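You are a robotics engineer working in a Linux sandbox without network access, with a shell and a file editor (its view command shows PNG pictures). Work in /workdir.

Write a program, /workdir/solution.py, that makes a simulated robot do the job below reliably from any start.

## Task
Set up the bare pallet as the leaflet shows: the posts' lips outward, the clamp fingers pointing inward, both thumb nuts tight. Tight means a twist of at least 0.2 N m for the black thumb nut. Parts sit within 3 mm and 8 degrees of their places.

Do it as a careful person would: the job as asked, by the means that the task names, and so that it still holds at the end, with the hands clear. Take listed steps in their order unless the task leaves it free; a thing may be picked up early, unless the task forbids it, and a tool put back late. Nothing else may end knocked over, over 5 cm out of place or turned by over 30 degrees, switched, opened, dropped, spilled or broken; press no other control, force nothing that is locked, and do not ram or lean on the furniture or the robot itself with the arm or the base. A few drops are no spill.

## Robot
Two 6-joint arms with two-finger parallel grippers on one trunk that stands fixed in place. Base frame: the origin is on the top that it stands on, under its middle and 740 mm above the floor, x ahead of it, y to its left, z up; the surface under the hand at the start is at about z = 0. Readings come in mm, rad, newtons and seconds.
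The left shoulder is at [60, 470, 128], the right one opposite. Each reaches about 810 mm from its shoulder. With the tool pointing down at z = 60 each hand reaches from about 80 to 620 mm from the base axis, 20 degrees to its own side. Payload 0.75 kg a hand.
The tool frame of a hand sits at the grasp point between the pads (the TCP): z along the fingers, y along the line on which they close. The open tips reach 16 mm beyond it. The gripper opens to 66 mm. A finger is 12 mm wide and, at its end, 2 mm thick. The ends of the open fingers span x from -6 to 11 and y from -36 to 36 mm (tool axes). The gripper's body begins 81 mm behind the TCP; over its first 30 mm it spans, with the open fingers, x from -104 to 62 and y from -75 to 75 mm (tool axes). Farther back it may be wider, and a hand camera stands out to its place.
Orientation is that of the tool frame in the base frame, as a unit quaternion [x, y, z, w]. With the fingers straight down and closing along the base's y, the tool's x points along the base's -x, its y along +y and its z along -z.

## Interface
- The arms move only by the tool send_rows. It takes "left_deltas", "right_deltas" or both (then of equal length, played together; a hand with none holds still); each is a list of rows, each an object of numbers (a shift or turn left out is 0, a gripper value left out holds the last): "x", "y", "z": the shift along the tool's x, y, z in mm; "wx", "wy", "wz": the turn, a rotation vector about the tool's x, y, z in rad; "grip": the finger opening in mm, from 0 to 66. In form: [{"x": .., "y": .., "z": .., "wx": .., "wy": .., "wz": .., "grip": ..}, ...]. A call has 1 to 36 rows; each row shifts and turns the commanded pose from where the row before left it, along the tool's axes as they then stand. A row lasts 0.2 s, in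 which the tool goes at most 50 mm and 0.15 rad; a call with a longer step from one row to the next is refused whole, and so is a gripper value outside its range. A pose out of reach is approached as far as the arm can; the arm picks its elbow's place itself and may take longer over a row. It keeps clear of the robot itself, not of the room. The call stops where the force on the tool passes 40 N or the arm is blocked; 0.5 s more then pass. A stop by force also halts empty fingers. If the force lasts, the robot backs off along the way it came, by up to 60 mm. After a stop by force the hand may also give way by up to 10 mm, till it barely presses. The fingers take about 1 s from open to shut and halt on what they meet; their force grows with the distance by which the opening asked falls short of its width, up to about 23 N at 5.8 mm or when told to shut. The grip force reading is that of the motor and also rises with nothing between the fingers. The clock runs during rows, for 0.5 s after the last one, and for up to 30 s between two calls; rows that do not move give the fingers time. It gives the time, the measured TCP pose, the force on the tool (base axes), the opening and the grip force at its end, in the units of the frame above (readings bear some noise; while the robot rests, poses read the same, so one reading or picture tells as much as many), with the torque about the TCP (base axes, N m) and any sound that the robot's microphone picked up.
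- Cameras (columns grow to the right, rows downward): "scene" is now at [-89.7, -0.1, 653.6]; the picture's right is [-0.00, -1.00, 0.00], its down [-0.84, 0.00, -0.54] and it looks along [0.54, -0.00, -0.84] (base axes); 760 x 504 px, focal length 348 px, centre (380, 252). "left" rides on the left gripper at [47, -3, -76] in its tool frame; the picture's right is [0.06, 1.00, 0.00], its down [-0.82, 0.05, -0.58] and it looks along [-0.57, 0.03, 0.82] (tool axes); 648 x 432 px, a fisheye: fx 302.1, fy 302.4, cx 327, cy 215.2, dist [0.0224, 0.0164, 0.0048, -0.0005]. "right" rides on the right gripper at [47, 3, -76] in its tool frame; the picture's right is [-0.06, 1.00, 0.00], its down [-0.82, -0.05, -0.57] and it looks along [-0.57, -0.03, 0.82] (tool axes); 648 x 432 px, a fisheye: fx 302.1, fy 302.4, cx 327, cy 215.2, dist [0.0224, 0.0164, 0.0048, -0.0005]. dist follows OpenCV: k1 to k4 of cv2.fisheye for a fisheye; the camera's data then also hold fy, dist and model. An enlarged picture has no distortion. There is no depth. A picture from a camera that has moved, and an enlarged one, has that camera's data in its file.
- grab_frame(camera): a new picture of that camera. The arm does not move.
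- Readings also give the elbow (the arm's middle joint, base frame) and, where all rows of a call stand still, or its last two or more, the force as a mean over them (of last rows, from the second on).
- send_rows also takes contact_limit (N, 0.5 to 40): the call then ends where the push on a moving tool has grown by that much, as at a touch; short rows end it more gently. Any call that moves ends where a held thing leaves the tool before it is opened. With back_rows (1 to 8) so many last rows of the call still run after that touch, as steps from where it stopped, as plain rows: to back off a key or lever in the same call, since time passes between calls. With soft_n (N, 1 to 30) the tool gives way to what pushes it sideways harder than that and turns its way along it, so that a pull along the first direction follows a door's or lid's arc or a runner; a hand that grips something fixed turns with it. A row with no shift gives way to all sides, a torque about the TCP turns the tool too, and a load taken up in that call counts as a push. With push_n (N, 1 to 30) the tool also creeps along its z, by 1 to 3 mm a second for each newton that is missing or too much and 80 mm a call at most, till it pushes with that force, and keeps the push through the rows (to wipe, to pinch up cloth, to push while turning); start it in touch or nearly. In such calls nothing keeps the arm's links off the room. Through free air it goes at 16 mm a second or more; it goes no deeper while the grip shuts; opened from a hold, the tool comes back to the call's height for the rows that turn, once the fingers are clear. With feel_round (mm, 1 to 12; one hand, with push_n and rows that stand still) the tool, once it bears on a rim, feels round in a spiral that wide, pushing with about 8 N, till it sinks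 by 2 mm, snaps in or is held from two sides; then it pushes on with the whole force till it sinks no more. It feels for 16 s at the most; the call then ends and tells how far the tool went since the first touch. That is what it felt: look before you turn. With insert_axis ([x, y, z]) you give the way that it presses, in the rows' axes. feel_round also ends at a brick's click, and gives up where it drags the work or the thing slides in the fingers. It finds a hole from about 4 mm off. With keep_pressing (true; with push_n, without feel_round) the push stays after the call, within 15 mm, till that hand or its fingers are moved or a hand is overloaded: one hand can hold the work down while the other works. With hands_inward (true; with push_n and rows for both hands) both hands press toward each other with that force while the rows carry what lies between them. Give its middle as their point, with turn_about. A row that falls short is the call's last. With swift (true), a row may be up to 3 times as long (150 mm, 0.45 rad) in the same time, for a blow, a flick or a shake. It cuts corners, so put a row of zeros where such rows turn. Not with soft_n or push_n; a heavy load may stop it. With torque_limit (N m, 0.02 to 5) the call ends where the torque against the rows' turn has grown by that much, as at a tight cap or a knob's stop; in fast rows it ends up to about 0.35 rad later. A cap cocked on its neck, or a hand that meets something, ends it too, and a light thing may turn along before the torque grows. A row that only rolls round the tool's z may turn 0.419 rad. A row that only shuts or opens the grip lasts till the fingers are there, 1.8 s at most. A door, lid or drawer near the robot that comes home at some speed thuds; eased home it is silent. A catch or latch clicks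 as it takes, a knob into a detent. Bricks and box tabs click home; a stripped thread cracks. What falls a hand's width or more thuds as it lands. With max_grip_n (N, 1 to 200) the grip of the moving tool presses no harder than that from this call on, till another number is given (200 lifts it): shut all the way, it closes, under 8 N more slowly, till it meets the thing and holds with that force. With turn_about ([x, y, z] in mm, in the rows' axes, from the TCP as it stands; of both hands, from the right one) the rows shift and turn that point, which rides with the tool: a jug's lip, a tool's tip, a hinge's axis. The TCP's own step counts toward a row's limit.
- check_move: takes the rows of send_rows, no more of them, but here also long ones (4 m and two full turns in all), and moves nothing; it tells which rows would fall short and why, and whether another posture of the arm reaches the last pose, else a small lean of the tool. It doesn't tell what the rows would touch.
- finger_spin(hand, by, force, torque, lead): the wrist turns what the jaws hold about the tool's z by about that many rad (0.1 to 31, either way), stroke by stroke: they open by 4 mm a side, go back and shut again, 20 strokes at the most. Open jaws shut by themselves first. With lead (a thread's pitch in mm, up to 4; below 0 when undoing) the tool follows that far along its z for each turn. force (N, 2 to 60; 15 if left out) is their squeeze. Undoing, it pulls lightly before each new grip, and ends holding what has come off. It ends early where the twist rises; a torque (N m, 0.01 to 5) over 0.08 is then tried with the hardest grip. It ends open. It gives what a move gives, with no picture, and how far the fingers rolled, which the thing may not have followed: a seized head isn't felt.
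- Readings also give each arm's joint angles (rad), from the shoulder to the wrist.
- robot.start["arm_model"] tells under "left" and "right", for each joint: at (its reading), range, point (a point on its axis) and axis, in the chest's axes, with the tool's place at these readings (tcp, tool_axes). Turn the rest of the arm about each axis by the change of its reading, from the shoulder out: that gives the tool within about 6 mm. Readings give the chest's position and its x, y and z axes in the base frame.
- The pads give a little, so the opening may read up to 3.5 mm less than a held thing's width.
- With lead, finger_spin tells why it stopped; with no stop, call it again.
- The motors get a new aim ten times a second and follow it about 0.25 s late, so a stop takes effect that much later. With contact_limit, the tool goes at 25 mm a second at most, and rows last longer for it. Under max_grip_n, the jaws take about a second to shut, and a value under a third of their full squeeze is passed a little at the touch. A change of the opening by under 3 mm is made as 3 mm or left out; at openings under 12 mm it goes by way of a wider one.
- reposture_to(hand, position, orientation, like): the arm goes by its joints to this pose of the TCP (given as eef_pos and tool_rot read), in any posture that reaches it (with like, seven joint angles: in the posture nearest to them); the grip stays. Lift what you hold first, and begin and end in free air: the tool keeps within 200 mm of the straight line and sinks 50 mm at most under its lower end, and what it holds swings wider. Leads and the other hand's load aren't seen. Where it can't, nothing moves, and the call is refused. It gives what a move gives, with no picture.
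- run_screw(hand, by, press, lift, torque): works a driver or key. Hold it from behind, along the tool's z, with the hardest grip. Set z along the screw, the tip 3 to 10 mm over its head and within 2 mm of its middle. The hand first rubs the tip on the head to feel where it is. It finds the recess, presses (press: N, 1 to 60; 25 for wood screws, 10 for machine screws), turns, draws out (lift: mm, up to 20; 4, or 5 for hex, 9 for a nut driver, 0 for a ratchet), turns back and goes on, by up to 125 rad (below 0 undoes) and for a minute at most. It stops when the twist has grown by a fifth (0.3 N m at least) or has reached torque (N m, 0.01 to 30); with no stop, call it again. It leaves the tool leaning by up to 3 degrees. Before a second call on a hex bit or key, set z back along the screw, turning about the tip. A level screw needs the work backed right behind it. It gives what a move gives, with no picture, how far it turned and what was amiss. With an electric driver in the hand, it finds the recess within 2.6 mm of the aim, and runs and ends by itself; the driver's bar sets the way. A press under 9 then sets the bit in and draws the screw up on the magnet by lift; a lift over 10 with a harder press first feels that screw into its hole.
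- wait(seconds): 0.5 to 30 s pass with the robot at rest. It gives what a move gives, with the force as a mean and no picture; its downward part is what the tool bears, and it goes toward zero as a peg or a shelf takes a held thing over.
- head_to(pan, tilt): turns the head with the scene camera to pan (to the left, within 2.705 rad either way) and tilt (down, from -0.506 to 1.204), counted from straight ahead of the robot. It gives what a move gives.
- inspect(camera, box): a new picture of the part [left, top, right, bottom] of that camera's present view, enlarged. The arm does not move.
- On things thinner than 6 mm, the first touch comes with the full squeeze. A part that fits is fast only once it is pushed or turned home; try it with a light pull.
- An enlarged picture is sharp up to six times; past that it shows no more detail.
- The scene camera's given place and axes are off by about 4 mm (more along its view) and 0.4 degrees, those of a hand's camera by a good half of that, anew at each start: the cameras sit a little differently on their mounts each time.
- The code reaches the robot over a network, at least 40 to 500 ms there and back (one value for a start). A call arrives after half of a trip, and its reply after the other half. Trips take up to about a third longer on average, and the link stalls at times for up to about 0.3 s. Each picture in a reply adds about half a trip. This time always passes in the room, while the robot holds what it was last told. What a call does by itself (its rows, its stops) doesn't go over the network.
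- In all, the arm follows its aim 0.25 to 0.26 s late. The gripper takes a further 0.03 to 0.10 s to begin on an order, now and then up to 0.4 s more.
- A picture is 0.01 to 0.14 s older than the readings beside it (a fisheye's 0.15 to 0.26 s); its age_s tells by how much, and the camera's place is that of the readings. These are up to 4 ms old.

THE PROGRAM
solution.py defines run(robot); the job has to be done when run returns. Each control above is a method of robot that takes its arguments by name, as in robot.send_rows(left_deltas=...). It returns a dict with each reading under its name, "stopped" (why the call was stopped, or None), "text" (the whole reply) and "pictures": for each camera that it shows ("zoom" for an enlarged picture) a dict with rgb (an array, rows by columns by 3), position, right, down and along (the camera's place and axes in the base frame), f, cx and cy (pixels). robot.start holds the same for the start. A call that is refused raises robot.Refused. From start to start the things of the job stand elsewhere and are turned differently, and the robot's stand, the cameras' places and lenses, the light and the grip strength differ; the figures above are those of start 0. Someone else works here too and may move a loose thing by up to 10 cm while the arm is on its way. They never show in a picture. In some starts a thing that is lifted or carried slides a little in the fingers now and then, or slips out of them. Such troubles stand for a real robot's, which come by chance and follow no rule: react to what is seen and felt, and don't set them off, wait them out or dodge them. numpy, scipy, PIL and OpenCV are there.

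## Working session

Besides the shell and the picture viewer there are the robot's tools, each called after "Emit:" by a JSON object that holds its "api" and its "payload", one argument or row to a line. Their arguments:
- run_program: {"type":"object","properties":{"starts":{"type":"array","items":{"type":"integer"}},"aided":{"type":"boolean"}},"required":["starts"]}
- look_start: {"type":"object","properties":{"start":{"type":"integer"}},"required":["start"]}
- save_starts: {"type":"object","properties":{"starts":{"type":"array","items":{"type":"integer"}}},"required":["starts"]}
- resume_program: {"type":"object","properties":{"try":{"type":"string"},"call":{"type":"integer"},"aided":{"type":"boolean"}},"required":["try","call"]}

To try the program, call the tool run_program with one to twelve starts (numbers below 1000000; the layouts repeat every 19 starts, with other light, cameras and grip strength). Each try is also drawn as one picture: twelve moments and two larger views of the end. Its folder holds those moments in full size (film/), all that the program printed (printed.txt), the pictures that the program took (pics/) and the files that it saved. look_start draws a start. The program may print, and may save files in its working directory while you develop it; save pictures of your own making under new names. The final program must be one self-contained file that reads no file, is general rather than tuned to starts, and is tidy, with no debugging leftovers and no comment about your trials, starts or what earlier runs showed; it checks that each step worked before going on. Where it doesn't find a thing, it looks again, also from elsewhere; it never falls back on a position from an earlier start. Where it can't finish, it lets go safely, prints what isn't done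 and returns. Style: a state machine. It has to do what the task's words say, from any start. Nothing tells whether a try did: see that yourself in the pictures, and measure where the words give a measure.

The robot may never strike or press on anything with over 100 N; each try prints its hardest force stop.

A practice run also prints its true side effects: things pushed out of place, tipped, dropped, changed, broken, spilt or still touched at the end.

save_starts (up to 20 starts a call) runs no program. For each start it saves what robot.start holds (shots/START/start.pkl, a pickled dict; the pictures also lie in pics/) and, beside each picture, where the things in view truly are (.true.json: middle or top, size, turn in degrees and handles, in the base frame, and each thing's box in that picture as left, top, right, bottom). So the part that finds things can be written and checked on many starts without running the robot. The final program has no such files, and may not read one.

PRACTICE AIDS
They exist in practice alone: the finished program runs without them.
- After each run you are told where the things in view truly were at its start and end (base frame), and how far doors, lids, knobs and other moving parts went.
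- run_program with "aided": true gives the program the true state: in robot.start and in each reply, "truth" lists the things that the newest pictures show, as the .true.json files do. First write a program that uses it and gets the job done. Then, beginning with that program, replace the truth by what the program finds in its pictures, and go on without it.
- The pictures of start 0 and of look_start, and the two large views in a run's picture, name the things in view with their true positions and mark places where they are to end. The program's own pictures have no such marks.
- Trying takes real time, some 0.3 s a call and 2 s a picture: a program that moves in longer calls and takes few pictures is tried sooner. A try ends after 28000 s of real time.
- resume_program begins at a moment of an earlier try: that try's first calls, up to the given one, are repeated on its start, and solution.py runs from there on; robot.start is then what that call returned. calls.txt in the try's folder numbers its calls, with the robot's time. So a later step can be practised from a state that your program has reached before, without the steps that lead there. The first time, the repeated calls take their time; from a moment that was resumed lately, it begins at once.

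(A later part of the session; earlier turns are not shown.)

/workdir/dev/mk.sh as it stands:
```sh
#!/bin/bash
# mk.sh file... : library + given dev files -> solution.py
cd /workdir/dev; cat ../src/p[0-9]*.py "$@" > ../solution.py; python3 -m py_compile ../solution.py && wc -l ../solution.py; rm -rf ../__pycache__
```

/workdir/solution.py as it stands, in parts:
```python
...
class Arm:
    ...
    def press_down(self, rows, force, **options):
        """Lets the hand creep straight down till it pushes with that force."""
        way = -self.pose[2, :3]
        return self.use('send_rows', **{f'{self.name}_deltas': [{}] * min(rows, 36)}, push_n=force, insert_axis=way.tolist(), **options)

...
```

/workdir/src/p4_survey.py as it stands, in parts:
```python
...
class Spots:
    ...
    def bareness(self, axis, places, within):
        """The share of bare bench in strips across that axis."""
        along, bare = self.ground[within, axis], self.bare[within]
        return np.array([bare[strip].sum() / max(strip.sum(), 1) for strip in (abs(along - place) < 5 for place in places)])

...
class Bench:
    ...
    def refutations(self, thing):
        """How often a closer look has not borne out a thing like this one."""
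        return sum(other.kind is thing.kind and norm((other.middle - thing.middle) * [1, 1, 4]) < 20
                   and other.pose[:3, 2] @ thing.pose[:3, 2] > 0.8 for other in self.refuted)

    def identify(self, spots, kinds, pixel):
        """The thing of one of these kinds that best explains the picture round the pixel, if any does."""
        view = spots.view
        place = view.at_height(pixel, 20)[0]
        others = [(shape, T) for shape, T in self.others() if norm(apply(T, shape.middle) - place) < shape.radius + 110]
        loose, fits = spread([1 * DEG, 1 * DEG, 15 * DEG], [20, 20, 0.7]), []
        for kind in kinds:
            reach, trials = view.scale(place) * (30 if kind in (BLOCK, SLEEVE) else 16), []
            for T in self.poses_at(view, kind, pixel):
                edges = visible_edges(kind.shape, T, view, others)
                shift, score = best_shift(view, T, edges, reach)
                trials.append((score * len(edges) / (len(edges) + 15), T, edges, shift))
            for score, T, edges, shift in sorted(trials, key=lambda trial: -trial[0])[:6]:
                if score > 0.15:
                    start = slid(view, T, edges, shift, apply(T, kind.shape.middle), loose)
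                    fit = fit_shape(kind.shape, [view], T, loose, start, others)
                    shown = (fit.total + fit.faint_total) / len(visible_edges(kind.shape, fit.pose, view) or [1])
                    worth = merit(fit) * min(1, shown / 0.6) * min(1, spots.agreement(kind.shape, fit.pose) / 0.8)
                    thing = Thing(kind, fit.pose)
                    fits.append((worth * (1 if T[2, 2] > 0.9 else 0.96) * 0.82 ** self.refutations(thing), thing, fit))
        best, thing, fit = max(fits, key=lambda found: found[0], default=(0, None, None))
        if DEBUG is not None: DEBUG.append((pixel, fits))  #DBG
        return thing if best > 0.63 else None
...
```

```bash
cd /workdir; sed -n 300,600p src/p6_job.py; cat dev/rec.py; cat dev/k8.py
```

```text
            if T is None:
                raise Trouble(f'the {kind.name} is not between the fingers')
            thing.pose, off = T, (inv(arm.pose) @ T @ self.grasp)[:3, 3]
            trace('off', off)  #DBG
            if (abs(off) < [2.0, 2.0, 2.5]).all():
                return State.GRIP
            arm.glide(T @ self.grasp, dither=2)
        if norm(off) > 5:
            raise Trouble('the hand does not come to rest at the part')
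        return State.GRIP

    def grip(self):
        arm, thing = self.arm, self.thing
        off = (inv(arm.pose) @ thing.pose @ self.grasp)[:3, 3]
        arm.set_grip(0)
        trace('grip', arm.opening, arm.reading('finger_force'))  #DBG
        if self.planner.grip.skew:
            self.let_go()
            self.bench.things.remove(thing)
            self.setbacks[thing.kind] += 1
            return State.SURVEY
        if not -4.5 < arm.opening - self.planner.grip.width < 3:
            raise Trouble(f'the fingers did not close on the {thing.kind.name}')
        thing.held = pose(None, off * [1, 0, 1]) @ inv(self.grasp)
        arm.glide(lifted(arm.pose, RISE), 7)
        self.fumbles = self.retries = 0
        self.sight_held(6)
        return State.CARRY

    def carry(self):
        arm, kind = self.arm, self.thing.kind
        self.place = self.planner.put(arm, self.held, seat=self.fumbles < 2) or Place(self.thing.pose)
        hand = self.place.pose @ inv(self.held)
        trace('place', self.place.pose[:3, 3], self.place.seat is not None, 'tilt %.0f' % (math.acos(min(1, -hand[2, 2])) / DEG), arm.joints_for(hand))  #DBG
        if self.place.seat is None:
            self.travel(arm, lifted(hand, 30), dither=2)
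            return State.SET_DOWN
        self.travel(arm, arm.raised(hand, STUD_TOP + 30 - self.place.seat[2, 3] * 0.8))
        self.sight_held(6)
        self.sight_pallet()
        arm.glide(lifted(self.place.pose, kind.entry + LOOK_HEIGHT) @ inv(self.held), 15, dither=2)
        return State.ALIGN

    def set_down(self):
        """Stands the part on the bench, for a new grip."""
        arm, thing, goal = self.arm, self.thing, self.place.pose
        with contextlib.suppress(Unseen):
            self.sight_held(6)
        arm.lower(lifted(goal, 9) @ inv(self.held), 20)
        for leeway in (3, 5, 7 + 2 * self.fumbles):
            arm.press_down(12, 3)
            with contextlib.suppress(Unseen):
                self.sight_held(3)
            T = arm.pose @ self.held
            trace('down', d6(goal, T), arm.reading('contact_force'))  #DBG
            if T[2, 3] < goal[2, 3] + leeway:
                break
        else:
            raise Trouble(f'the {thing.kind.name} does not reach the bench')
        thing.pose = pose(goal[:3, :3], np.r_[T[:2, 3], goal[2, 3]])
        self.let_go()
        self.shunned[thing.kind].clear()
        self.setbacks[thing.kind] += 1
        return State.SURVEY

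    # ---- fitting it

    def align(self):
        """Brings the part to rest just over its hole or stud."""
        arm, kind = self.arm, self.thing.kind
        goal, lag = lifted(self.place.pose, kind.entry + 5), 0.0
        self.sight_pallet()
        for attempt in range(5):
            wanted = arm.lower(goal @ inv(self.held), LOOK_HEIGHT - 5, lag)
            self.sight_held(3)
            self.sight_pallet()
            lag += (wanted - arm.joints) / min(attempt + 1, 2)
            aside, _, angle = misfit(kind, arm.pose @ self.held, goal)
            trace('align', d6(goal, arm.pose @ self.held), '%.1f %.1f' % (aside, angle / DEG), lag * 1000)  #DBG
            if aside < 0.9 + 0.3 * attempt and angle < (1.5 + 0.4 * attempt) * DEG:
                return State.INSERT
        raise Trouble(f'the {kind.name} does not line up with its seat')

    def insert(self):
        """Presses the part home. Where it meets a rim, the hand feels round for the way in."""
        arm, kind = self.arm, self.thing.kind
        home = THREAD_LENGTH if kind is NUT else 0.0
        for force, search in ((6, {}), (8, {'feel_round': 3}), (11, {'feel_round': 4})):
            reply = arm.press_down(round(kind.entry / 3) + 8, force, **search)
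            self.sight_held(4)
            _, height, _ = misfit(kind, arm.pose @ self.held, self.place.pose)
            trace('insert', force, d6(self.place.pose, arm.pose @ self.held), arm.reading('contact_force'), reply['stopped'] and reply['stopped'][28:70], text=reply['text'])  #DBG
            if height < home + 2.2:
                return State.RELEASE
            self.sight_pallet()
            aside = misfit(kind, arm.pose @ self.held, self.place.pose)[0]
            if aside > (3 if height > kind.entry - 4 else 9) and self.retries < 2:
                self.retries += 1
                arm.glide(lifted(self.place.pose, kind.entry + LOOK_HEIGHT) @ inv(self.held), 8, dither=2)
                return State.ALIGN
        raise Trouble(f'the {kind.name} does not go home')

    def release(self):
        """Lets go, and checks from above that the part sits in its seat."""
        thing = self.thing
        thing.pose = lifted(self.place.pose, THREAD_LENGTH if thing.kind is NUT else 0.0)
        thing.seat = self.place.seat
        self.let_go(dither=1)
        self.check_seat()
        print(f'{thing.kind.name} fitted')
        self.shunned[thing.kind].clear()
        return State.REACH_NUT if thing.kind is NUT else State.SURVEY

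    def check_seat(self):
        """Looks at the present part from the hand. If it does not sit in its seat, it counts as loose again."""
        thing = self.thing
        self.sight_pallet()
        T = self.sight(self.picture_of(thing.pose, 4), [thing.pose], spread([1 * DEG, 1 * DEG, 2 * DEG], [0.5, 0.5, 4]), 4)
        aside, height, angle = (np.inf,) * 3 if T is None else misfit(thing.kind, T, thing.pose)
        trace('seated', '%.1f %.1f %.1f' % (aside, height, angle / DEG))  #DBG
        if aside > 2.5 or height > 2.2 or angle > 6 * DEG:
            thing.pose, thing.seat, thing.tight = thing.pose if T is None else T, None, False
            raise Trouble(f'the {thing.kind.name} does not sit in its seat')

    # ---- the thumb nuts

    def nut_hand(self, arm):
        """The hand's pose round the nut, with the wrist's last axis as upright as the reach allows, and its cost."""
        centre = apply(self.thing.pose, UP * NUT_GRIP_HEIGHT)
        heading = math.atan2(*(centre - arm.shoulder)[1::-1])
        leans = np.arange(0, 25, 0.5)
        hands = np.array([pointing_down(centre, heading, lean * DEG) @ pose(None, (0, 0, 5 - TIP)) for lean in leans])
        costs = 0.7 * leans + strain(arm.joints_for(hands)) + 0.3 * (arm is not self.arm)
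        return hands[costs.argmin()], costs.min()

    def reach_nut(self):
        """Puts the open fingers round the nut."""
        self.arm = arm = min(self.rig.arms, key=lambda arm: self.nut_hand(arm)[1])
        hand, cost = self.nut_hand(arm)
        if not np.isfinite(cost):
            raise Trouble('no hand reaches the thumb nut')
        trace('nut', arm.name, hand[:3, 3], 'lean %.1f' % (math.acos(min(1, -hand[2, 2])) / DEG))  #DBG
        self.park(but=arm)
        self.travel(arm, arm.raised(hand, 30), NUT_OPENING, dither=2)
        self.sight_pallet()
        self.grasp = inv(self.thing.pose) @ hand
        self.centre_on_nut()
        return State.RUN_DOWN

    def thread_left(self):
        return self.thing.pose[2, 3] - (self.bench.pallet @ self.thing.seat)[2, 3]

    def off_nut(self):
        return self.arm.pose[:3, 3] - (self.thing.pose @ self.grasp)[:3, 3]

    def is_round_nut(self, sideways, above, below):
        """Whether the hand is within so many mm of its place. It may be lower while the nut is still high."""
        off = self.off_nut()
        trace('centre', off, '%.2f' % self.arm.joints[5])  #DBG
        return norm(off[:2]) < sideways and -below - self.thread_left() < off[2] < above

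    def centre_on_nut(self):
        """Brings the open fingers to their place round the nut, without rolling the wrist."""
        arm = self.arm
        for attempt in range(7):
            q = arm.joints_for(lifted(self.thing.pose @ self.grasp, -self.thread_left() / 2))
            arm.glide(arm.pose_at(np.r_[q[:5], arm.joints[5]]), 8, dither=2)
            self.sight_pallet()
            if self.is_round_nut(1.4 + 0.2 * attempt, 1.5 + 0.2 * attempt, 2.0 + 0.2 * attempt):
                return
        raise Trouble('the hand does not come to rest at the thumb nut')

    def grip_nut(self):
        if not self.is_round_nut(2.4, 3.0, 4.0):
            self.centre_on_nut()
        self.arm.set_grip(0)
        if abs(self.arm.opening - NUT.grips[0].width) > 5:
            raise Trouble('the fingers did not close on the thumb nut')

    def roll_to(self, angle, step):
        """Rolls the wrist to that angle from its middle, clockwise as seen from the arm. Tells whether it got there."""
        return self.arm.roll(angle + self.arm.side * self.arm.joints[5], step, torque_limit=SNUG)

    def run_down(self):
        """Spins the nut down its stud, stroke by stroke, till it meets the clamp finger."""
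        arm, thing = self.arm, self.thing
        for _ in range(14):
            free = self.roll_to(-STROKE, 0.4)
            if free:
                self.grip_nut()
                free = self.roll_to(STROKE, 0.3)
                thing.pose = lifted(thing.pose, -min(THREAD_PITCH * STROKE / math.pi, self.thread_left()))
            trace('stroke', self.off_nut(), '%.2f' % arm.joints[5], arm.reading('wrist_torque'), arm.reading('contact_force'), arm.opening, free)  #DBG
            if free:
                arm.set_grip(NUT_OPENING)
                if not self.is_round_nut(4.0, np.inf, 2.0):
                    self.centre_on_nut()
            else:
                self.clear_of_nut()
                self.roll_to(-0.6, 0.4)
                self.centre_on_nut()
                if self.sight_nut() < 1.5:
                    return State.TIGHTEN
        raise Trouble('the thumb nut does not run down')

    def clear_of_nut(self):
        """Opens the fingers while the hand rises, for after a stop the arm would sag onto the clamp finger."""
        self.arm.glide(lifted(self.arm.pose, 12), 3, grip=NUT_OPENING)

    def sight_nut(self):
        """Measures how far the nut has still to run down."""
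        thing = self.thing
        T = self.sight(self.picture_of(thing.pose, 6), [thing.pose], spread(1 * DEG, [0.5, 0.5, 5]), 6)
        if T is None:
            raise Trouble('the thumb nut does not show on its stud')
        thing.pose = lifted(thing.pose, max(T[2, 3] - thing.pose[2, 3], -self.thread_left()))
        trace('nut height', '%.1f' % self.thread_left())  #DBG
        return self.thread_left()

    def twist(self):
        """Rolls on by a small step; returns the torque against it."""
        if not self.arm.roll(0.04, 0.025):
            raise Trouble('the wrist was stopped')
        return -np.dot(self.arm.reading('wrist_torque'), self.arm.pose[:3, 2])

    def tighten(self):
        """Turns the nut on in small steps till it resists with the torque wanted."""
        arm = self.arm
        friction = np.mean([self.twist() for _ in range(6)][1:])
        self.grip_nut()
        torques = [0.0]
        while len(torques) < 40 and torques[-1] < TIGHT and not max(torques) > max(TIGHT_ENOUGH, torques[-1] + 0.12):
            torques.append(self.twist() - friction)
        trace('tighten', '%.2f' % friction, np.array(torques), arm.opening, arm.reading('finger_force'), self.off_nut())  #DBG
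        on_nut_alone = self.off_nut()[2] > -5
        arm.relax()
        self.clear_of_nut()
        arm.glide(arm.raised(arm.pose, 20), 8)
        self.thing.tight = on_nut_alone and np.sort(torques)[-2:].mean() > TIGHT_ENOUGH
        if not self.thing.tight:
            raise Trouble('the thumb nut is not tight yet')
        print(f'thumb nut tightened to {max(torques):.2f} N m')
        return State.SURVEY

    # ---- the end, and troubles

    def verify(self):
        """Checks the parts that no nut holds once more: from the head, and from a hand where that leaves a doubt."""
        view = self.rig.panorama()
        self.bench.survey(view)
        for self.thing in [thing for thing in self.bench.things if thing.kind in (PAD, PIN, TALL_POST, SHORT_POST)]:
            trace('verify', self.thing.kind.name, '%.2f' % self.bench.presence(view, self.thing))  #DBG
            if self.bench.presence(view, self.thing) < 0.4:
                self.arm = arm = min(self.rig.arms, key=lambda arm: norm(arm.shoulder - self.thing.middle))
                self.park(but=arm)
                outward = self.thing.middle - apply(self.bench.pallet, PALLET.middle)
                hand = pointing_down(self.thing.middle, math.atan2(-outward[1], -outward[0]))
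                self.travel(arm, arm.raised(hand, 75), WIDE_OPEN)
                self.check_seat()
        self.park()
        return State.DONE

    def recover(self):
        """Gets the hand clear, with the part if that is still in it."""
        arm, thing = self.arm, self.thing
        arm.relax()
        self.fumbles += 1
        if self.held is not None and self.has_lost_grip():
            thing.held = None
            self.bench.things.remove(thing)
        if self.held is None and 3 < arm.opening < 33:          # the fingers may be shut on something
            arm.set_grip(arm.opening + 12)
        lowest = arm.pose[2, 3] - TIP if self.held is None else apply(arm.pose @ self.held, thing.kind.shape.corners)[:, 2].min()
        rise = PALLET_TOP + STUD_TOP + 10 - lowest
        if rise > 0:
            arm.glide(lifted(arm.pose, min(rise, RISE + 15)), 8)
        return State.SURVEY if len(self.calibrated) == 2 else State.PREPARE

    def give_up(self):
        """Puts down what the hand holds, and parks the arms."""
        if self.held is not None and not self.has_lost_grip():
            self.place = self.planner.put(self.arm, self.held, seat=False) or Place(self.thing.pose)
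            self.travel(self.arm, lifted(self.place.pose, 30) @ inv(self.held))
            self.arm.press_down(20, 3)
            self.let_go()
        self.park()
        return State.DONE


def run(robot):
    Job(robot).run()

# ---- recorder (development only)
import pickle, time, traceback, os, glob, resource
np.set_printoptions(precision=1, suppress=True, linewidth=200)
LOG, REPLIES, SNAPS, STATE = [], [], {}, dict(n=0, t=0.0, truth=None, t0=time.time())
ALL_KINDS = {k.name: k for k in (BLOCK, *PARTS)}
def d6(A, B):
    t = twist_between(A, B, A[:3, 3]); return np.r_[t[3:], t[:3] / DEG]
def seat_no(kind, seat): return None if seat is None else [s is seat for s in kind.seats].index(True)
def snapshot(job, state):
    b, arms = job.bench, job.rig.arms
    return pickle.dumps(dict(state=state.name, arms=[{k: getattr(a, k) for k in ('errors', 'doubt', 'joints', 'aim', 'mount', 'read_mount', 'settled', 'rest', 'rests')} for a in arms],
        readings={k: v for k, v in job.rig.readings.items() if k not in ('pictures', 'truth')},
        bench={k: getattr(b, k) for k in ('pallet', 'head_camera', 'leaflet', 'wall', 'sides')}, refuted=[(t.kind.name, t.pose) for t in b.refuted],
        things=[(t.kind.name, t.pose, seat_no(t.kind, t.seat), t.held, t.tight) for t in b.things], calibrated=[arms.index(a) for a in job.calibrated],
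        setbacks={k and k.name: v for k, v in job.setbacks.items()}, shunned={k.name: [(arms.index(a), h) for a, h in v] for k, v in job.shunned.items()},
        arm=arms.index(job.arm), thing=b.things.index(job.thing) if job.thing in b.things else None, grasp=job.grasp, gap=job.planner and job.planner.gap, grip=job.planner and job.planner.kind.grips.index(job.planner.grip),
        place=job.place and (job.place.pose, [(k.name, seat_no(k, job.place.seat)) for k in PARTS if any(s is job.place.seat for s in k.seats)])))
def restore(job, blob):
    s = pickle.loads(blob); b, arms = job.bench, job.rig.arms
    for a, d in zip(arms, s['arms']): vars(a).update(d)
    vars(b).update(s['bench']); b.refuted = [Thing(ALL_KINDS[k], p) for k, p in s['refuted'] if p.ndim == 2]
    b.things = [Thing(ALL_KINDS[k], T, None if i is None else ALL_KINDS[k].seats[i], h, t) for k, T, i, h, t in s['things']]
    job.calibrated = [arms[i] for i in s['calibrated']]; job.arm = arms[s['arm']]; job.grasp = s['grasp']
    for k, v in s['shunned'].items(): job.shunned[ALL_KINDS[k]] = [(arms[i], h) for i, h in v]
    if s['thing'] is not None:
        job.thing = b.things[s['thing']]
        if s['gap']: job.planner = Planner(arms, b, job.thing, job.thing.kind.grips[min(s.get('grip') or 0, len(job.thing.kind.grips) - 1)], s['gap'])
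    if s['place']: job.place = Place(s['place'][0], *[ALL_KINDS[k].seats[i] for k, i in s['place'][1]])
    return State[s['state']]
def trace(*words, view=None, others=(), job=None, **extra):
    with np.printoptions(precision=2 if words[0] in ('tighten', 'stroke', 'place') else 1):
        line = '%d %.0f %s' % (STATE['n'], STATE['t'], ' '.join(str(w) for w in words).replace('np.float64', ''))
    with open('trace.txt', 'a') as f: f.write(line + '\n')
    if job is not None:
        SNAPS.setdefault(STATE['n'], snapshot(*job)); WATCH(*job)
    if view is not None:
        extra['view'] = dict(rgb=cv2.imencode('.jpg', np.asarray(view.rgb, np.uint8), [1, 92])[1], pose=view.pose, read=view.read, focal=view.focal, centre=view.centre, bend=view.bend)
        names = {id(k.shape): k.name for k in (BLOCK, *PARTS)}
        extra['others'] = [(names.get(id(s), 'pallet'), T) for s, T in others]
        extra['blockers'] = [(s.solids[3].corners[4:, 1].max() * -2, T) for s, T in view.blockers]
    with open('log.pkl', 'ab') as f: pickle.dump(dict(line=line, tag=words[0], n=STATE['n'], truth=STATE['truth'], **extra), f)
class Recorder:
    def __init__(self, robot): self.robot, self.start, self.Refused = robot, robot.start, robot.Refused
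    def __getattr__(self, name):
        def call(**k):
            STATE['n'] += 1
            try: r = getattr(self.robot, name)(**k)
            except self.Refused as e: REPLIES.append((name, k, str(e))); raise
            STATE['t'] = r.get('time_s', STATE['t']); STATE['truth'] = r.get('truth') or STATE['truth']
            REPLIES.append((name, k, {a: ({c: {x: y for x, y in p.items() if x != 'rgb'} for c, p in b.items()} if a == 'pictures' else b) for a, b in r.items() if a != 'truth'}))
            snd = [l for l in r['text'].split('\n') if 'sound' in l or 'heard' in l or 'microph' in l]
            if snd: trace('SOUND', snd)
            return r
        return call
HOOK = lambda job: None
WATCH = lambda job, state: None
RESUME = None
class Enough(BaseException): pass
def HALT(e): trace('EXC', traceback.format_exc()[-900:]); print(traceback.format_exc()[-600:])
_print = print
def print(*a, **k):
    if 'fitted' not in str(a[0]): _print(*[str(x)[:600] for x in a], **k)
def run(robot):
    try:
        rec, state = Recorder(robot), State.PREPARE
        if RESUME:
            blob = pickle.load(open(f'/workdir/runs/{RESUME[0]}/snaps.pkl', 'rb'))[RESUME[1]]
            rec.start = {**pickle.loads(blob)['readings'], **robot.start}; STATE['n'] = RESUME[1]
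            import json
            rec.start['pictures'] = {c: {**json.load(open(f'/workdir/runs/{RESUME[0]}/pics/000_{c}.json')), 'rgb': np.zeros((432, 648, 3), np.uint8)} for c in ('left', 'right')}
        job = Job(rec)
        if RESUME: state = restore(job, blob)
        job.run(HOOK(job) or state)
    except Enough: pass
    except Exception: print(traceback.format_exc()[-600:])
    finally:
        print('real %.0f cpu %.0f mem %.0f' % (time.time() - STATE['t0'], time.process_time(), resource.getrusage(0).ru_maxrss / 1024))
        pickle.dump(SNAPS, open('snaps.pkl', 'wb'))
        pickle.dump(({a: b for a, b in robot.start.items() if a != 'pictures'}, REPLIES), open('replies.pkl', 'wb'))
import lib,sys
from lib import *
for n,s,P,Q in pickle.load(open('panos.pkl','rb'))[int(sys.argv[1])::2]:
    v=stitched([pic(f) for f in P])
    B=Bench([(60,470,128),(60,-470,128)]); lib.DEBUG=[]
    t=time.time(); ok=B.survey(v); t=time.time()-t
    F=[f for a,f in lib.DEBUG if isinstance(a,str)]
    T=truth_of(s); off=np.median([th.middle-min(T,key=lambda t:norm(np.array(t['centre'])-th.middle))['centre'] for th in B.things],0)
    bad=[]
    for th in B.things:
        if th.kind is BLOCK: continue
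        tt=min(T,key=lambda t:norm(np.array(t['centre'])-th.middle)); d=th.middle-tt['centre']-off; k=NAME.get(tt['name'],tt['name'])
        if k!=th.kind.name or norm(d)>6 or (th.pose[2,2]>.9)!=(not tt['tilt']): bad.append((th.kind.name,k,d.round(),round(th.pose[2,2],1)))
    print(s,s%19,ok,'%.1fs'%t,'%.0f'%B.wall,B.sides,['%.2f'%f.share for f in F],'missing',[k.name for k in (BLOCK,*PARTS) if B.missing(k)],bad,flush=True)
```

```bash
cd /workdir/dev; cat lib.py | head -40; (python3 k8.py 0 > k8_0.txt 2>&1 & python3 k8.py 1 > k8_1.txt 2>&1; wait); cat k8_0.txt k8_1.txt | cut -c1-160
```

```text
import glob as _g
for _f in sorted(_g.glob('/workdir/src/p[0-9]*.py')): exec(compile(open(_f).read(),_f,'exec'),globals())
import sys; sys.path.insert(0,"/workdir/dev"); from u import *
np.set_printoptions(precision=2, suppress=True, linewidth=170)
def overlay(view,items,scale=3,pad=12,crop=True,others=(),gain=1.0,size=None):
    E=[(visible_edges(s,T,view,others),T) for s,T in items]; P=[view.project(apply(T,e.points)) if len(e) else np.zeros((0,2)) for e,T in E]
    A=np.vstack(P)
    lo,hi=np.zeros(2,int),view.size
    if crop and len(A): lo=np.maximum(A.min(0)-pad,0).astype(int); hi=np.minimum(A.max(0)+pad,view.size).astype(int)
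    if size: scale=size/max(hi-lo)
    im=cv2.resize(np.clip(view.rgb[lo[1]:hi[1],lo[0]:hi[0]]*gain,0,255).astype('u1'),None,fx=scale,fy=scale,interpolation=cv2.INTER_CUBIC)
    for (e,T),p in zip(E,P):
        for q,f in zip((p-lo+.5)*scale-.5,e.faint): cv2.circle(im,(int(q[0]*16),int(q[1]*16)),14,(0,255,255) if f else (255,0,255),-1,cv2.LINE_AA,4)
    return im

def mkview(d):
    p=dict(rgb=d['rgb'],right=d['read'][:3,0],down=d['read'][:3,1],along=d['read'][:3,2],position=d['read'][:3,3],f=d['focal'][0],fy=d['focal'][1],cx=d['centre'][0]+.5,cy=d['centre'][1]+.5)
    if d['bend'] is not None: p['dist']=d['bend']
    v=View(p); v.pose=d['pose']; return v
import json,os,time
def pics(n,s):
    out=[]
    for f in sorted(glob.glob(f'/workdir/runs/{n:03d}_start{s}/pics/*.png')):
        d=json.load(open(f[:-4]+'.json')); d['rgb']=cv2.imread(f)[...,::-1].copy(); d['file']=f; out.append(d)
    return out
NAME={'tall corner post':'tall post','short corner post':'short post','black thumb nut':'thumb nut'}
def panos(n,s):
    P=[p for p in pics(n,s) if 'zoom' in p['file'] and p['rgb'].shape[1]==760]; return stitched(P[:6]),stitched(P[6:18])
def truth_of(s):
    import re
    T=json.load(open(glob.glob(f'/workdir/shots/{s%19}/pics/*scene.true.json')[0]))['things']; return T
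def truth_pose(t):
    k=NAME.get(t['name'],t['name']); sh=SHAPES[k]; R=rot_z((t['yaw']+(180 if 'post' in k else 270 if 'finger' in k else 0))*DEG)
    return pose(R,np.array(t['centre'])-R@sh.middle)
KINDS={k.name:k for k in PARTS}; SHAPES={k.name:k.shape for k in PARTS}
def trace(*a,**k): pass
def d6(A, B):
    t = twist_between(A, B, A[:3, 3]); return np.r_[t[3:], t[:3] / DEG]
SHAPES.update(pallet=PALLET, block=BLOCK.shape)
def rundir(n,s=None): return glob.glob(f'/workdir/runs/{n:03d}_start{s if s is not None else "*"}')[0]
19 0 True 12.9s 799 [-635.  665.] ['0.99'] missing [] []
21 2 True 14.1s 743 [-730.  570.] ['0.96'] missing [] []
23 4 True 14.1s 800 [-625.  675.] ['0.94'] missing [] []
25 6 True 15.5s 756 [-680.  620.] ['0.97'] missing [] []
27 8 True 18.3s 798 [-630.  670.] ['1.00'] missing [] []
34 15 True 19.6s 800 [-725.  575.] ['0.98'] missing [] []
38 0 True 22.0s 795 [-635.  665.] ['0.99'] missing [] []
42 4 True 15.6s 806 [-640.  660.] ['0.97'] missing [] []
43 5 True 17.9s 807 [-635.  665.] ['0.94'] missing [] []
46 8 True 17.0s 794 [-630.  670.] ['1.00'] missing [] []
49 11 True 25.1s 706 [-735.  565.] ['1.00'] missing [] []
39 1 True 16.0s 805 [-640.  660.] ['0.93'] missing [] []
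51 13 True 15.1s 808 [-640.  660.] ['1.00'] missing [] [('clamp finger', 'clamp finger', array([-7., -2., -0.]), np.float64(1.0)), ('thumb nut', 'thumb nut', ar
54 16 True 13.6s 750 [-635.  665.] ['0.97'] missing [] []
60 3 True 16.9s 701 [-640.  660.] ['1.00'] missing [] []
70 13 True 15.9s 803 [-630.  670.] ['1.00'] missing [] []
73 16 True 17.9s 746 [-630.  670.] ['0.96'] missing [] []
62 5 True 14.9s 798 [-625.  675.] ['0.97'] missing [] []
66 9 True 15.6s 794 [-625.  675.] ['0.92'] missing [] []
68 11 True 14.4s 702 [-730.  570.] ['1.00'] missing [] []
20 1 True 9.4s 795 [-640.  660.] ['0.94'] missing [] []
22 3 True 10.1s 701 [-635.  665.] ['1.00'] missing [] []
24 5 True 14.4s 794 [-635.  665.] ['0.96'] missing [] []
26 7 True 13.6s 746 [-575.  725.] ['0.93'] missing [] []
28 9 True 14.6s 811 [-635.  665.] ['0.92'] missing [] []
37 18 True 17.0s 806 [-690.  610.] ['0.95'] missing [] []
40 2 True 24.4s 752 [-735.  565.] ['0.97'] missing [] []
44 6 True 15.8s 745 [-685.  615.] ['0.97'] missing [] []
45 7 True 19.2s 749 [-580.  720.] ['0.93'] missing [] []
48 10 True 17.1s 813 [-635.  665.] ['0.97'] missing [] []
50 12 True 16.6s 803 [-620.  680.] ['0.96'] missing [] []
41 3 True 15.1s 699 [-630.  670.] ['1.00'] missing [] []
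52 14 True 20.7s 802 [-630.  670.] ['0.96'] missing [] []
55 17 True 25.1s 743 [-585.  715.] ['0.96'] missing [] []
61 4 True 16.0s 796 [-635.  665.] ['0.96'] missing [] []
71 14 True 18.6s 799 [-630.  670.] ['0.97'] missing [] []
74 17 True 24.3s 762 [-585.  715.] ['0.96'] missing [] []
64 7 True 16.6s 749 [-585.  715.] ['0.94'] missing [] []
67 10 True 15.2s 803 [-630.  670.] ['0.91'] missing [] []
89 13 True 13.6s 795 [-630.  670.] ['1.00'] missing [] []
```

```bash
cd /workdir/dev; grep '^51 ' k8_0.txt; cat k9.py; sed -n 40,80p lib.py
```

```text
51 13 True 15.1s 808 [-640.  660.] ['1.00'] missing [] [('clamp finger', 'clamp finger', array([-7., -2., -0.]), np.float64(1.0)), ('thumb nut', 'thumb nut', array([-6.,  1., -0.]), np.float64(1.0))]
import lib,sys
from lib import *
ims=[]
for n,s,P,Q in pickle.load(open('panos.pkl','rb')):
    if str(s) not in sys.argv[1:]: continue
    v=stitched([pic(f) for f in P])
    B=Bench([(60,470,128),(60,-470,128)]); lib.DEBUG=[]
    ok=B.survey(v); print(s,B.sides)
    im=overlay(v,[(t.kind.shape,t.pose) for t in B.things],crop=False,scale=.9); ims.append(im)
    for t in truth_of(s):
        if s==34 and 'sleeve' in t['name']: print(t['centre'],v.project(np.array(t['centre'],float))*.9)
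    for px,fits in lib.DEBUG:
        if not isinstance(px,str) and fits and (s==38 and 'post' in fits[0][1].kind.name or s==34 and fits[0][1].kind.cue=='plain'): print(px*.9,[(t.kind.name,'%.2f'%w,'%.1f'%t.pose[2,2]) for w,t,f in sorted(fits,key=lambda x:-x[0])[:3]])
mont(ims,1,'a')
def rundir(n,s=None): return glob.glob(f'/workdir/runs/{n:03d}_start{s if s is not None else "*"}')[0]
def log(n,s=None):
    f=open(rundir(n,s)+'/log.pkl','rb'); L=[]
    while True:
        try: x=pickle.load(f)
        except EOFError: return L
        L+= x if isinstance(x,list) else [x]
def entry_view(e):
    d=dict(e['view']); d['rgb']=cv2.imdecode(d['rgb'],1); v=mkview(d)
    v.blockers=[(fingers(abs(o)),T) for o,T in e['blockers']]
    return v,[(SHAPES[n],T) for n,T in e['others']]
def show(L,ns,name='a',size=400,cols=4,tags=('sight',),crop=False):
    ims=[]
    for e in L:
        if e['n'] in ns and 'view' in e and e['tag'] in tags:
            v,o=entry_view(e); im=overlay(v,[(SHAPES[e['shape']],e['T'])],others=o,crop=crop,size=size)
            cv2.putText(im,str(e['n']),(4,16),0,.6,(255,255,0),2); ims.append(im)
    mont(ims,cols,name)
def pic(f):
    d=json.load(open(f[:-4]+'.json')); d['rgb']=cv2.imread(f)[...,::-1].copy(); return d
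def true_of(e,off):
    m=apply(e['T'],SHAPES[e['shape']].middle)-off
    c=[t for t in e['truth'] or [] if NAME.get(t['name'],t['name'])==e['shape']]
    if not c: return None
    t=min(c,key=lambda t:norm(t['centre']-m)); return t if norm(t['centre']-m)<25 else None
def frame_off(L):
    e=[e for e in L if e['tag']=='cal'][0]; p=[t for x in L for t in x['truth'] or [] if 'pallet' in t['name']][0]
    return (apply(e['T'],PALLET.middle)-p['centre'])*[1,1,0]
```

```bash
cd /workdir; cp -r src dev/src_029
python3 - <<'E'
import re
def sub(f,a,b):
    s=open(f).read(); assert s.count(a)==1,(f,a,s.count(a)); open(f,'w').write(s.replace(a,b))
sub('src/p4_survey.py',"""        along, bare = self.ground[within, axis], self.bare[within]
        return np.array([bare[strip].sum() / max(strip.sum(), 1) for strip in (abs(along - place) < 5 for place in places)])""",
"""        ground, bare = self.ground[within, axis], self.bare[within]
        strips = (abs(ground - place) < 5 for place in places)
        return np.array([bare[strip].sum() / max(strip.sum(), 1) for strip in strips])""")
sub('src/p4_survey.py',"self.refutations(thing), thing, fit))","self.refutations(thing), thing))")
sub('src/p4_survey.py',"best, thing, fit = max(fits, key=lambda found: found[0], default=(0, None, None))","best, thing = max(fits, key=lambda found: found[0], default=(0, None))")
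sub('src/p6_job.py',"            reply = arm.press_down(round","            arm.press_down(round")
sub('src/p6_job.py',", reply['stopped'] and reply['stopped'][28:70], text=reply['text'])  #DBG",")  #DBG")
E
cat > dev/fin.sh <<'E'
#!/bin/bash
# the final single file: the source without its development lines
cd /workdir; python3 - <<'P'
import glob,re
s='\n\n\n'.join(open(f).read().strip('\n') for f in sorted(glob.glob('src/p[0-9]*.py')))
s='\n'.join(l for l in s.split('\n') if '#DBG' not in l)+'\n'
s=re.sub(r'\n{4,}','\n\n\n',s)
open('solution.py','w').write(s); compile(s,'solution.py','exec')
P
wc solution.py; md5sum solution.py
E
chmod +x dev/fin.sh; dev/fin.sh; awk 'length>120{print FILENAME":"FNR": "length}' solution.py | wc -l; awk 'length>120{print FNR": "$0}' solution.py
```

```text
  2113  12848 104638 solution.py
a7d46850a8a2da5b5021482c1dfe9bf5  solution.py
31
378: SHORT_POST = Kind('short post', post(26, 'green'), 'green', (-UP, X, -X, Y, -Y, unit(np.array([-13.9, 0, 17.05]))), SQUARE,
388:               *(Grip(35, ((4, 0, 10),), 15, skew * DEG) for skew in (-35, 35)), Grip(12, ((4, -7, 6),), 30, roll=90 * DEG)),
392:            'plain', (-UP, X, UP), None, (grip_at(28, 11.5), grip_at(28, 6, cost=12)), seats(*STUDS, z=48), STUD_TOP - 48)
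626:     return fit_shape(shape, [view], expected, covariance, start, others, pivot, np.clip(1.5 * view.scale(apply(start, shape.middle)), 5, 12))
637:     snug, loose = (axes @ spread(np.array([0.5, swing, 0.5]) * DEG, [slide, 0.7, slide]) @ axes.T for swing, slide in ((1.5, 1.5), (4, 5)))
757:         bend = np.arccos(np.clip((x * x + y * y + z * z - UPPER_ARM ** 2 - FOREARM ** 2) / (2 * UPPER_ARM * FOREARM), -1, 1))
759:         M = np.swapaxes(Rotation.from_euler('ZY', np.stack([heading, lean + bend], -1)).as_matrix(), -1, -2) @ T[..., :3, :3]
781:         share = np.sqrt(np.maximum(EASY_REACH ** 2 - wrist[..., 2:] ** 2, 0)) / norm(wrist[..., :2], axis=-1, keepdims=True)
954:         return self.use('send_rows', **{f'{self.name}_deltas': [{}] * min(rows, 36)}, push_n=force, insert_axis=way.tolist(), **options)
1015:         self.masks = {'blue': (b > 1.8 * r) & (b > 1.3 * g) & (b > 0.3), 'green': (g > 1.5 * r) & (g > 1.3 * b) & (g > 0.25),
1016:                       'red': (r > 2 * g) & (r > 2 * b) & (r > 0.4), 'brass': (r > 2 * b) & (g > 1.6 * b) & (r < 2 * g) & (r > 0.25)}
1025:         x, y = self.ground[..., 0].clip(BENCH_NEAR, 750) / 500, self.ground[..., 1].clip(-BENCH_SIDE - 100, BENCH_SIDE + 100) / 500
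1080:         count, labels, stats, _ = cv2.connectedComponentsWithStats((self.masks[cue] & self.inside & within).astype(np.uint8))
1098:         return [(PALLET, self.pallet)] + [(t.kind.shape, t.pose) for t in self.things if t is not but and t.held is None]
1107:         return max([top for shape, T, top in bearers if shape.solids[0].distance(apply(inv(T), [[*point[:2], 10]]))[0] < 0] + [0.0])
1170:         left, right = (spots.bareness(1, side, (x > 200) & (x < self.wall - 30)) for side in (places, places - BENCH_WIDTH))
1182:             fit = search_shape(LEAFLET, spots.view, guess, upright, 45, np.linspace(-12, 12, 13) * DEG, self.others(), guess[:3, 3])
1204:         mask = spots.masks[cue] & within & ~spots.covered([item for item in self.others()[1:] if item[0] is not BLOCK.shape])
1218:         overlap = any(shape.distance(apply(inv(T), points)).min() < -2 for shape, T in self.others()[1:] if shape is not BLOCK.shape)
1228:                 if kind is BLOCK or self.floor_under(place) == floor and (foot == floor or floor == BLOCK_TOP or at_seat):
1291: HAND_BODY = np.vstack([grid((-30, 30, 5), (-76, 76, 11), (-115, -81, 2)), grid((-104, -40, 5), (-30, 30, 5), (-150, -81, 3)),
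1292:                        grid((34, 64, 3), (-22, 22, 4), (-110, -66, 3)), grid((-45, 45, 3), (-45, 45, 3), (-250, -170, 3))])
1321:         for corners in sorted((apply(T, s.corners) for shape, T in items for s in shape.solids), key=lambda c: c[:, 2].max()):
1372:     keep = np.flatnonzero((-hands[:, 2, 2] > math.cos(STEEPEST)) & (abs(hands[:, 2, 1]) < math.sin(24 * DEG + roll / 4)))
1416:                      for height in np.linspace(0, rise, 2 + int(rise / 24))] for hand, rise in zip((arm.pose, T), rises))
1516:         on_head = [Place(resting(self.kind, rests[0], 0, (*spot, 0)), None, 100.0) for spot in self.spots if upward[2] < -0.7]
1641:         arm.follow(route(arm, T, Relief(self.bench), arm.opening if opening is None else opening, load), dither, opening)
1676:             fit = fit_held(thing.kind.shape, view, arm.pose, thing.held, self.bench.others(thing), 9 * view.scale(arm.pose[:3, 3]))
1835:             T = self.sight(self.picture_of(thing.pose, 6), [thing.pose], spread([1 * DEG, 1 * DEG, 2 * DEG], [3, 3, 1.5]), 6)
1947:         T = self.sight(self.picture_of(thing.pose, 4), [thing.pose], spread([1 * DEG, 1 * DEG, 2 * DEG], [0.5, 0.5, 4]), 4)
2095:         lowest = arm.pose[2, 3] - TIP if self.held is None else apply(arm.pose @ self.held, thing.kind.shape.corners)[:, 2].min()
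```

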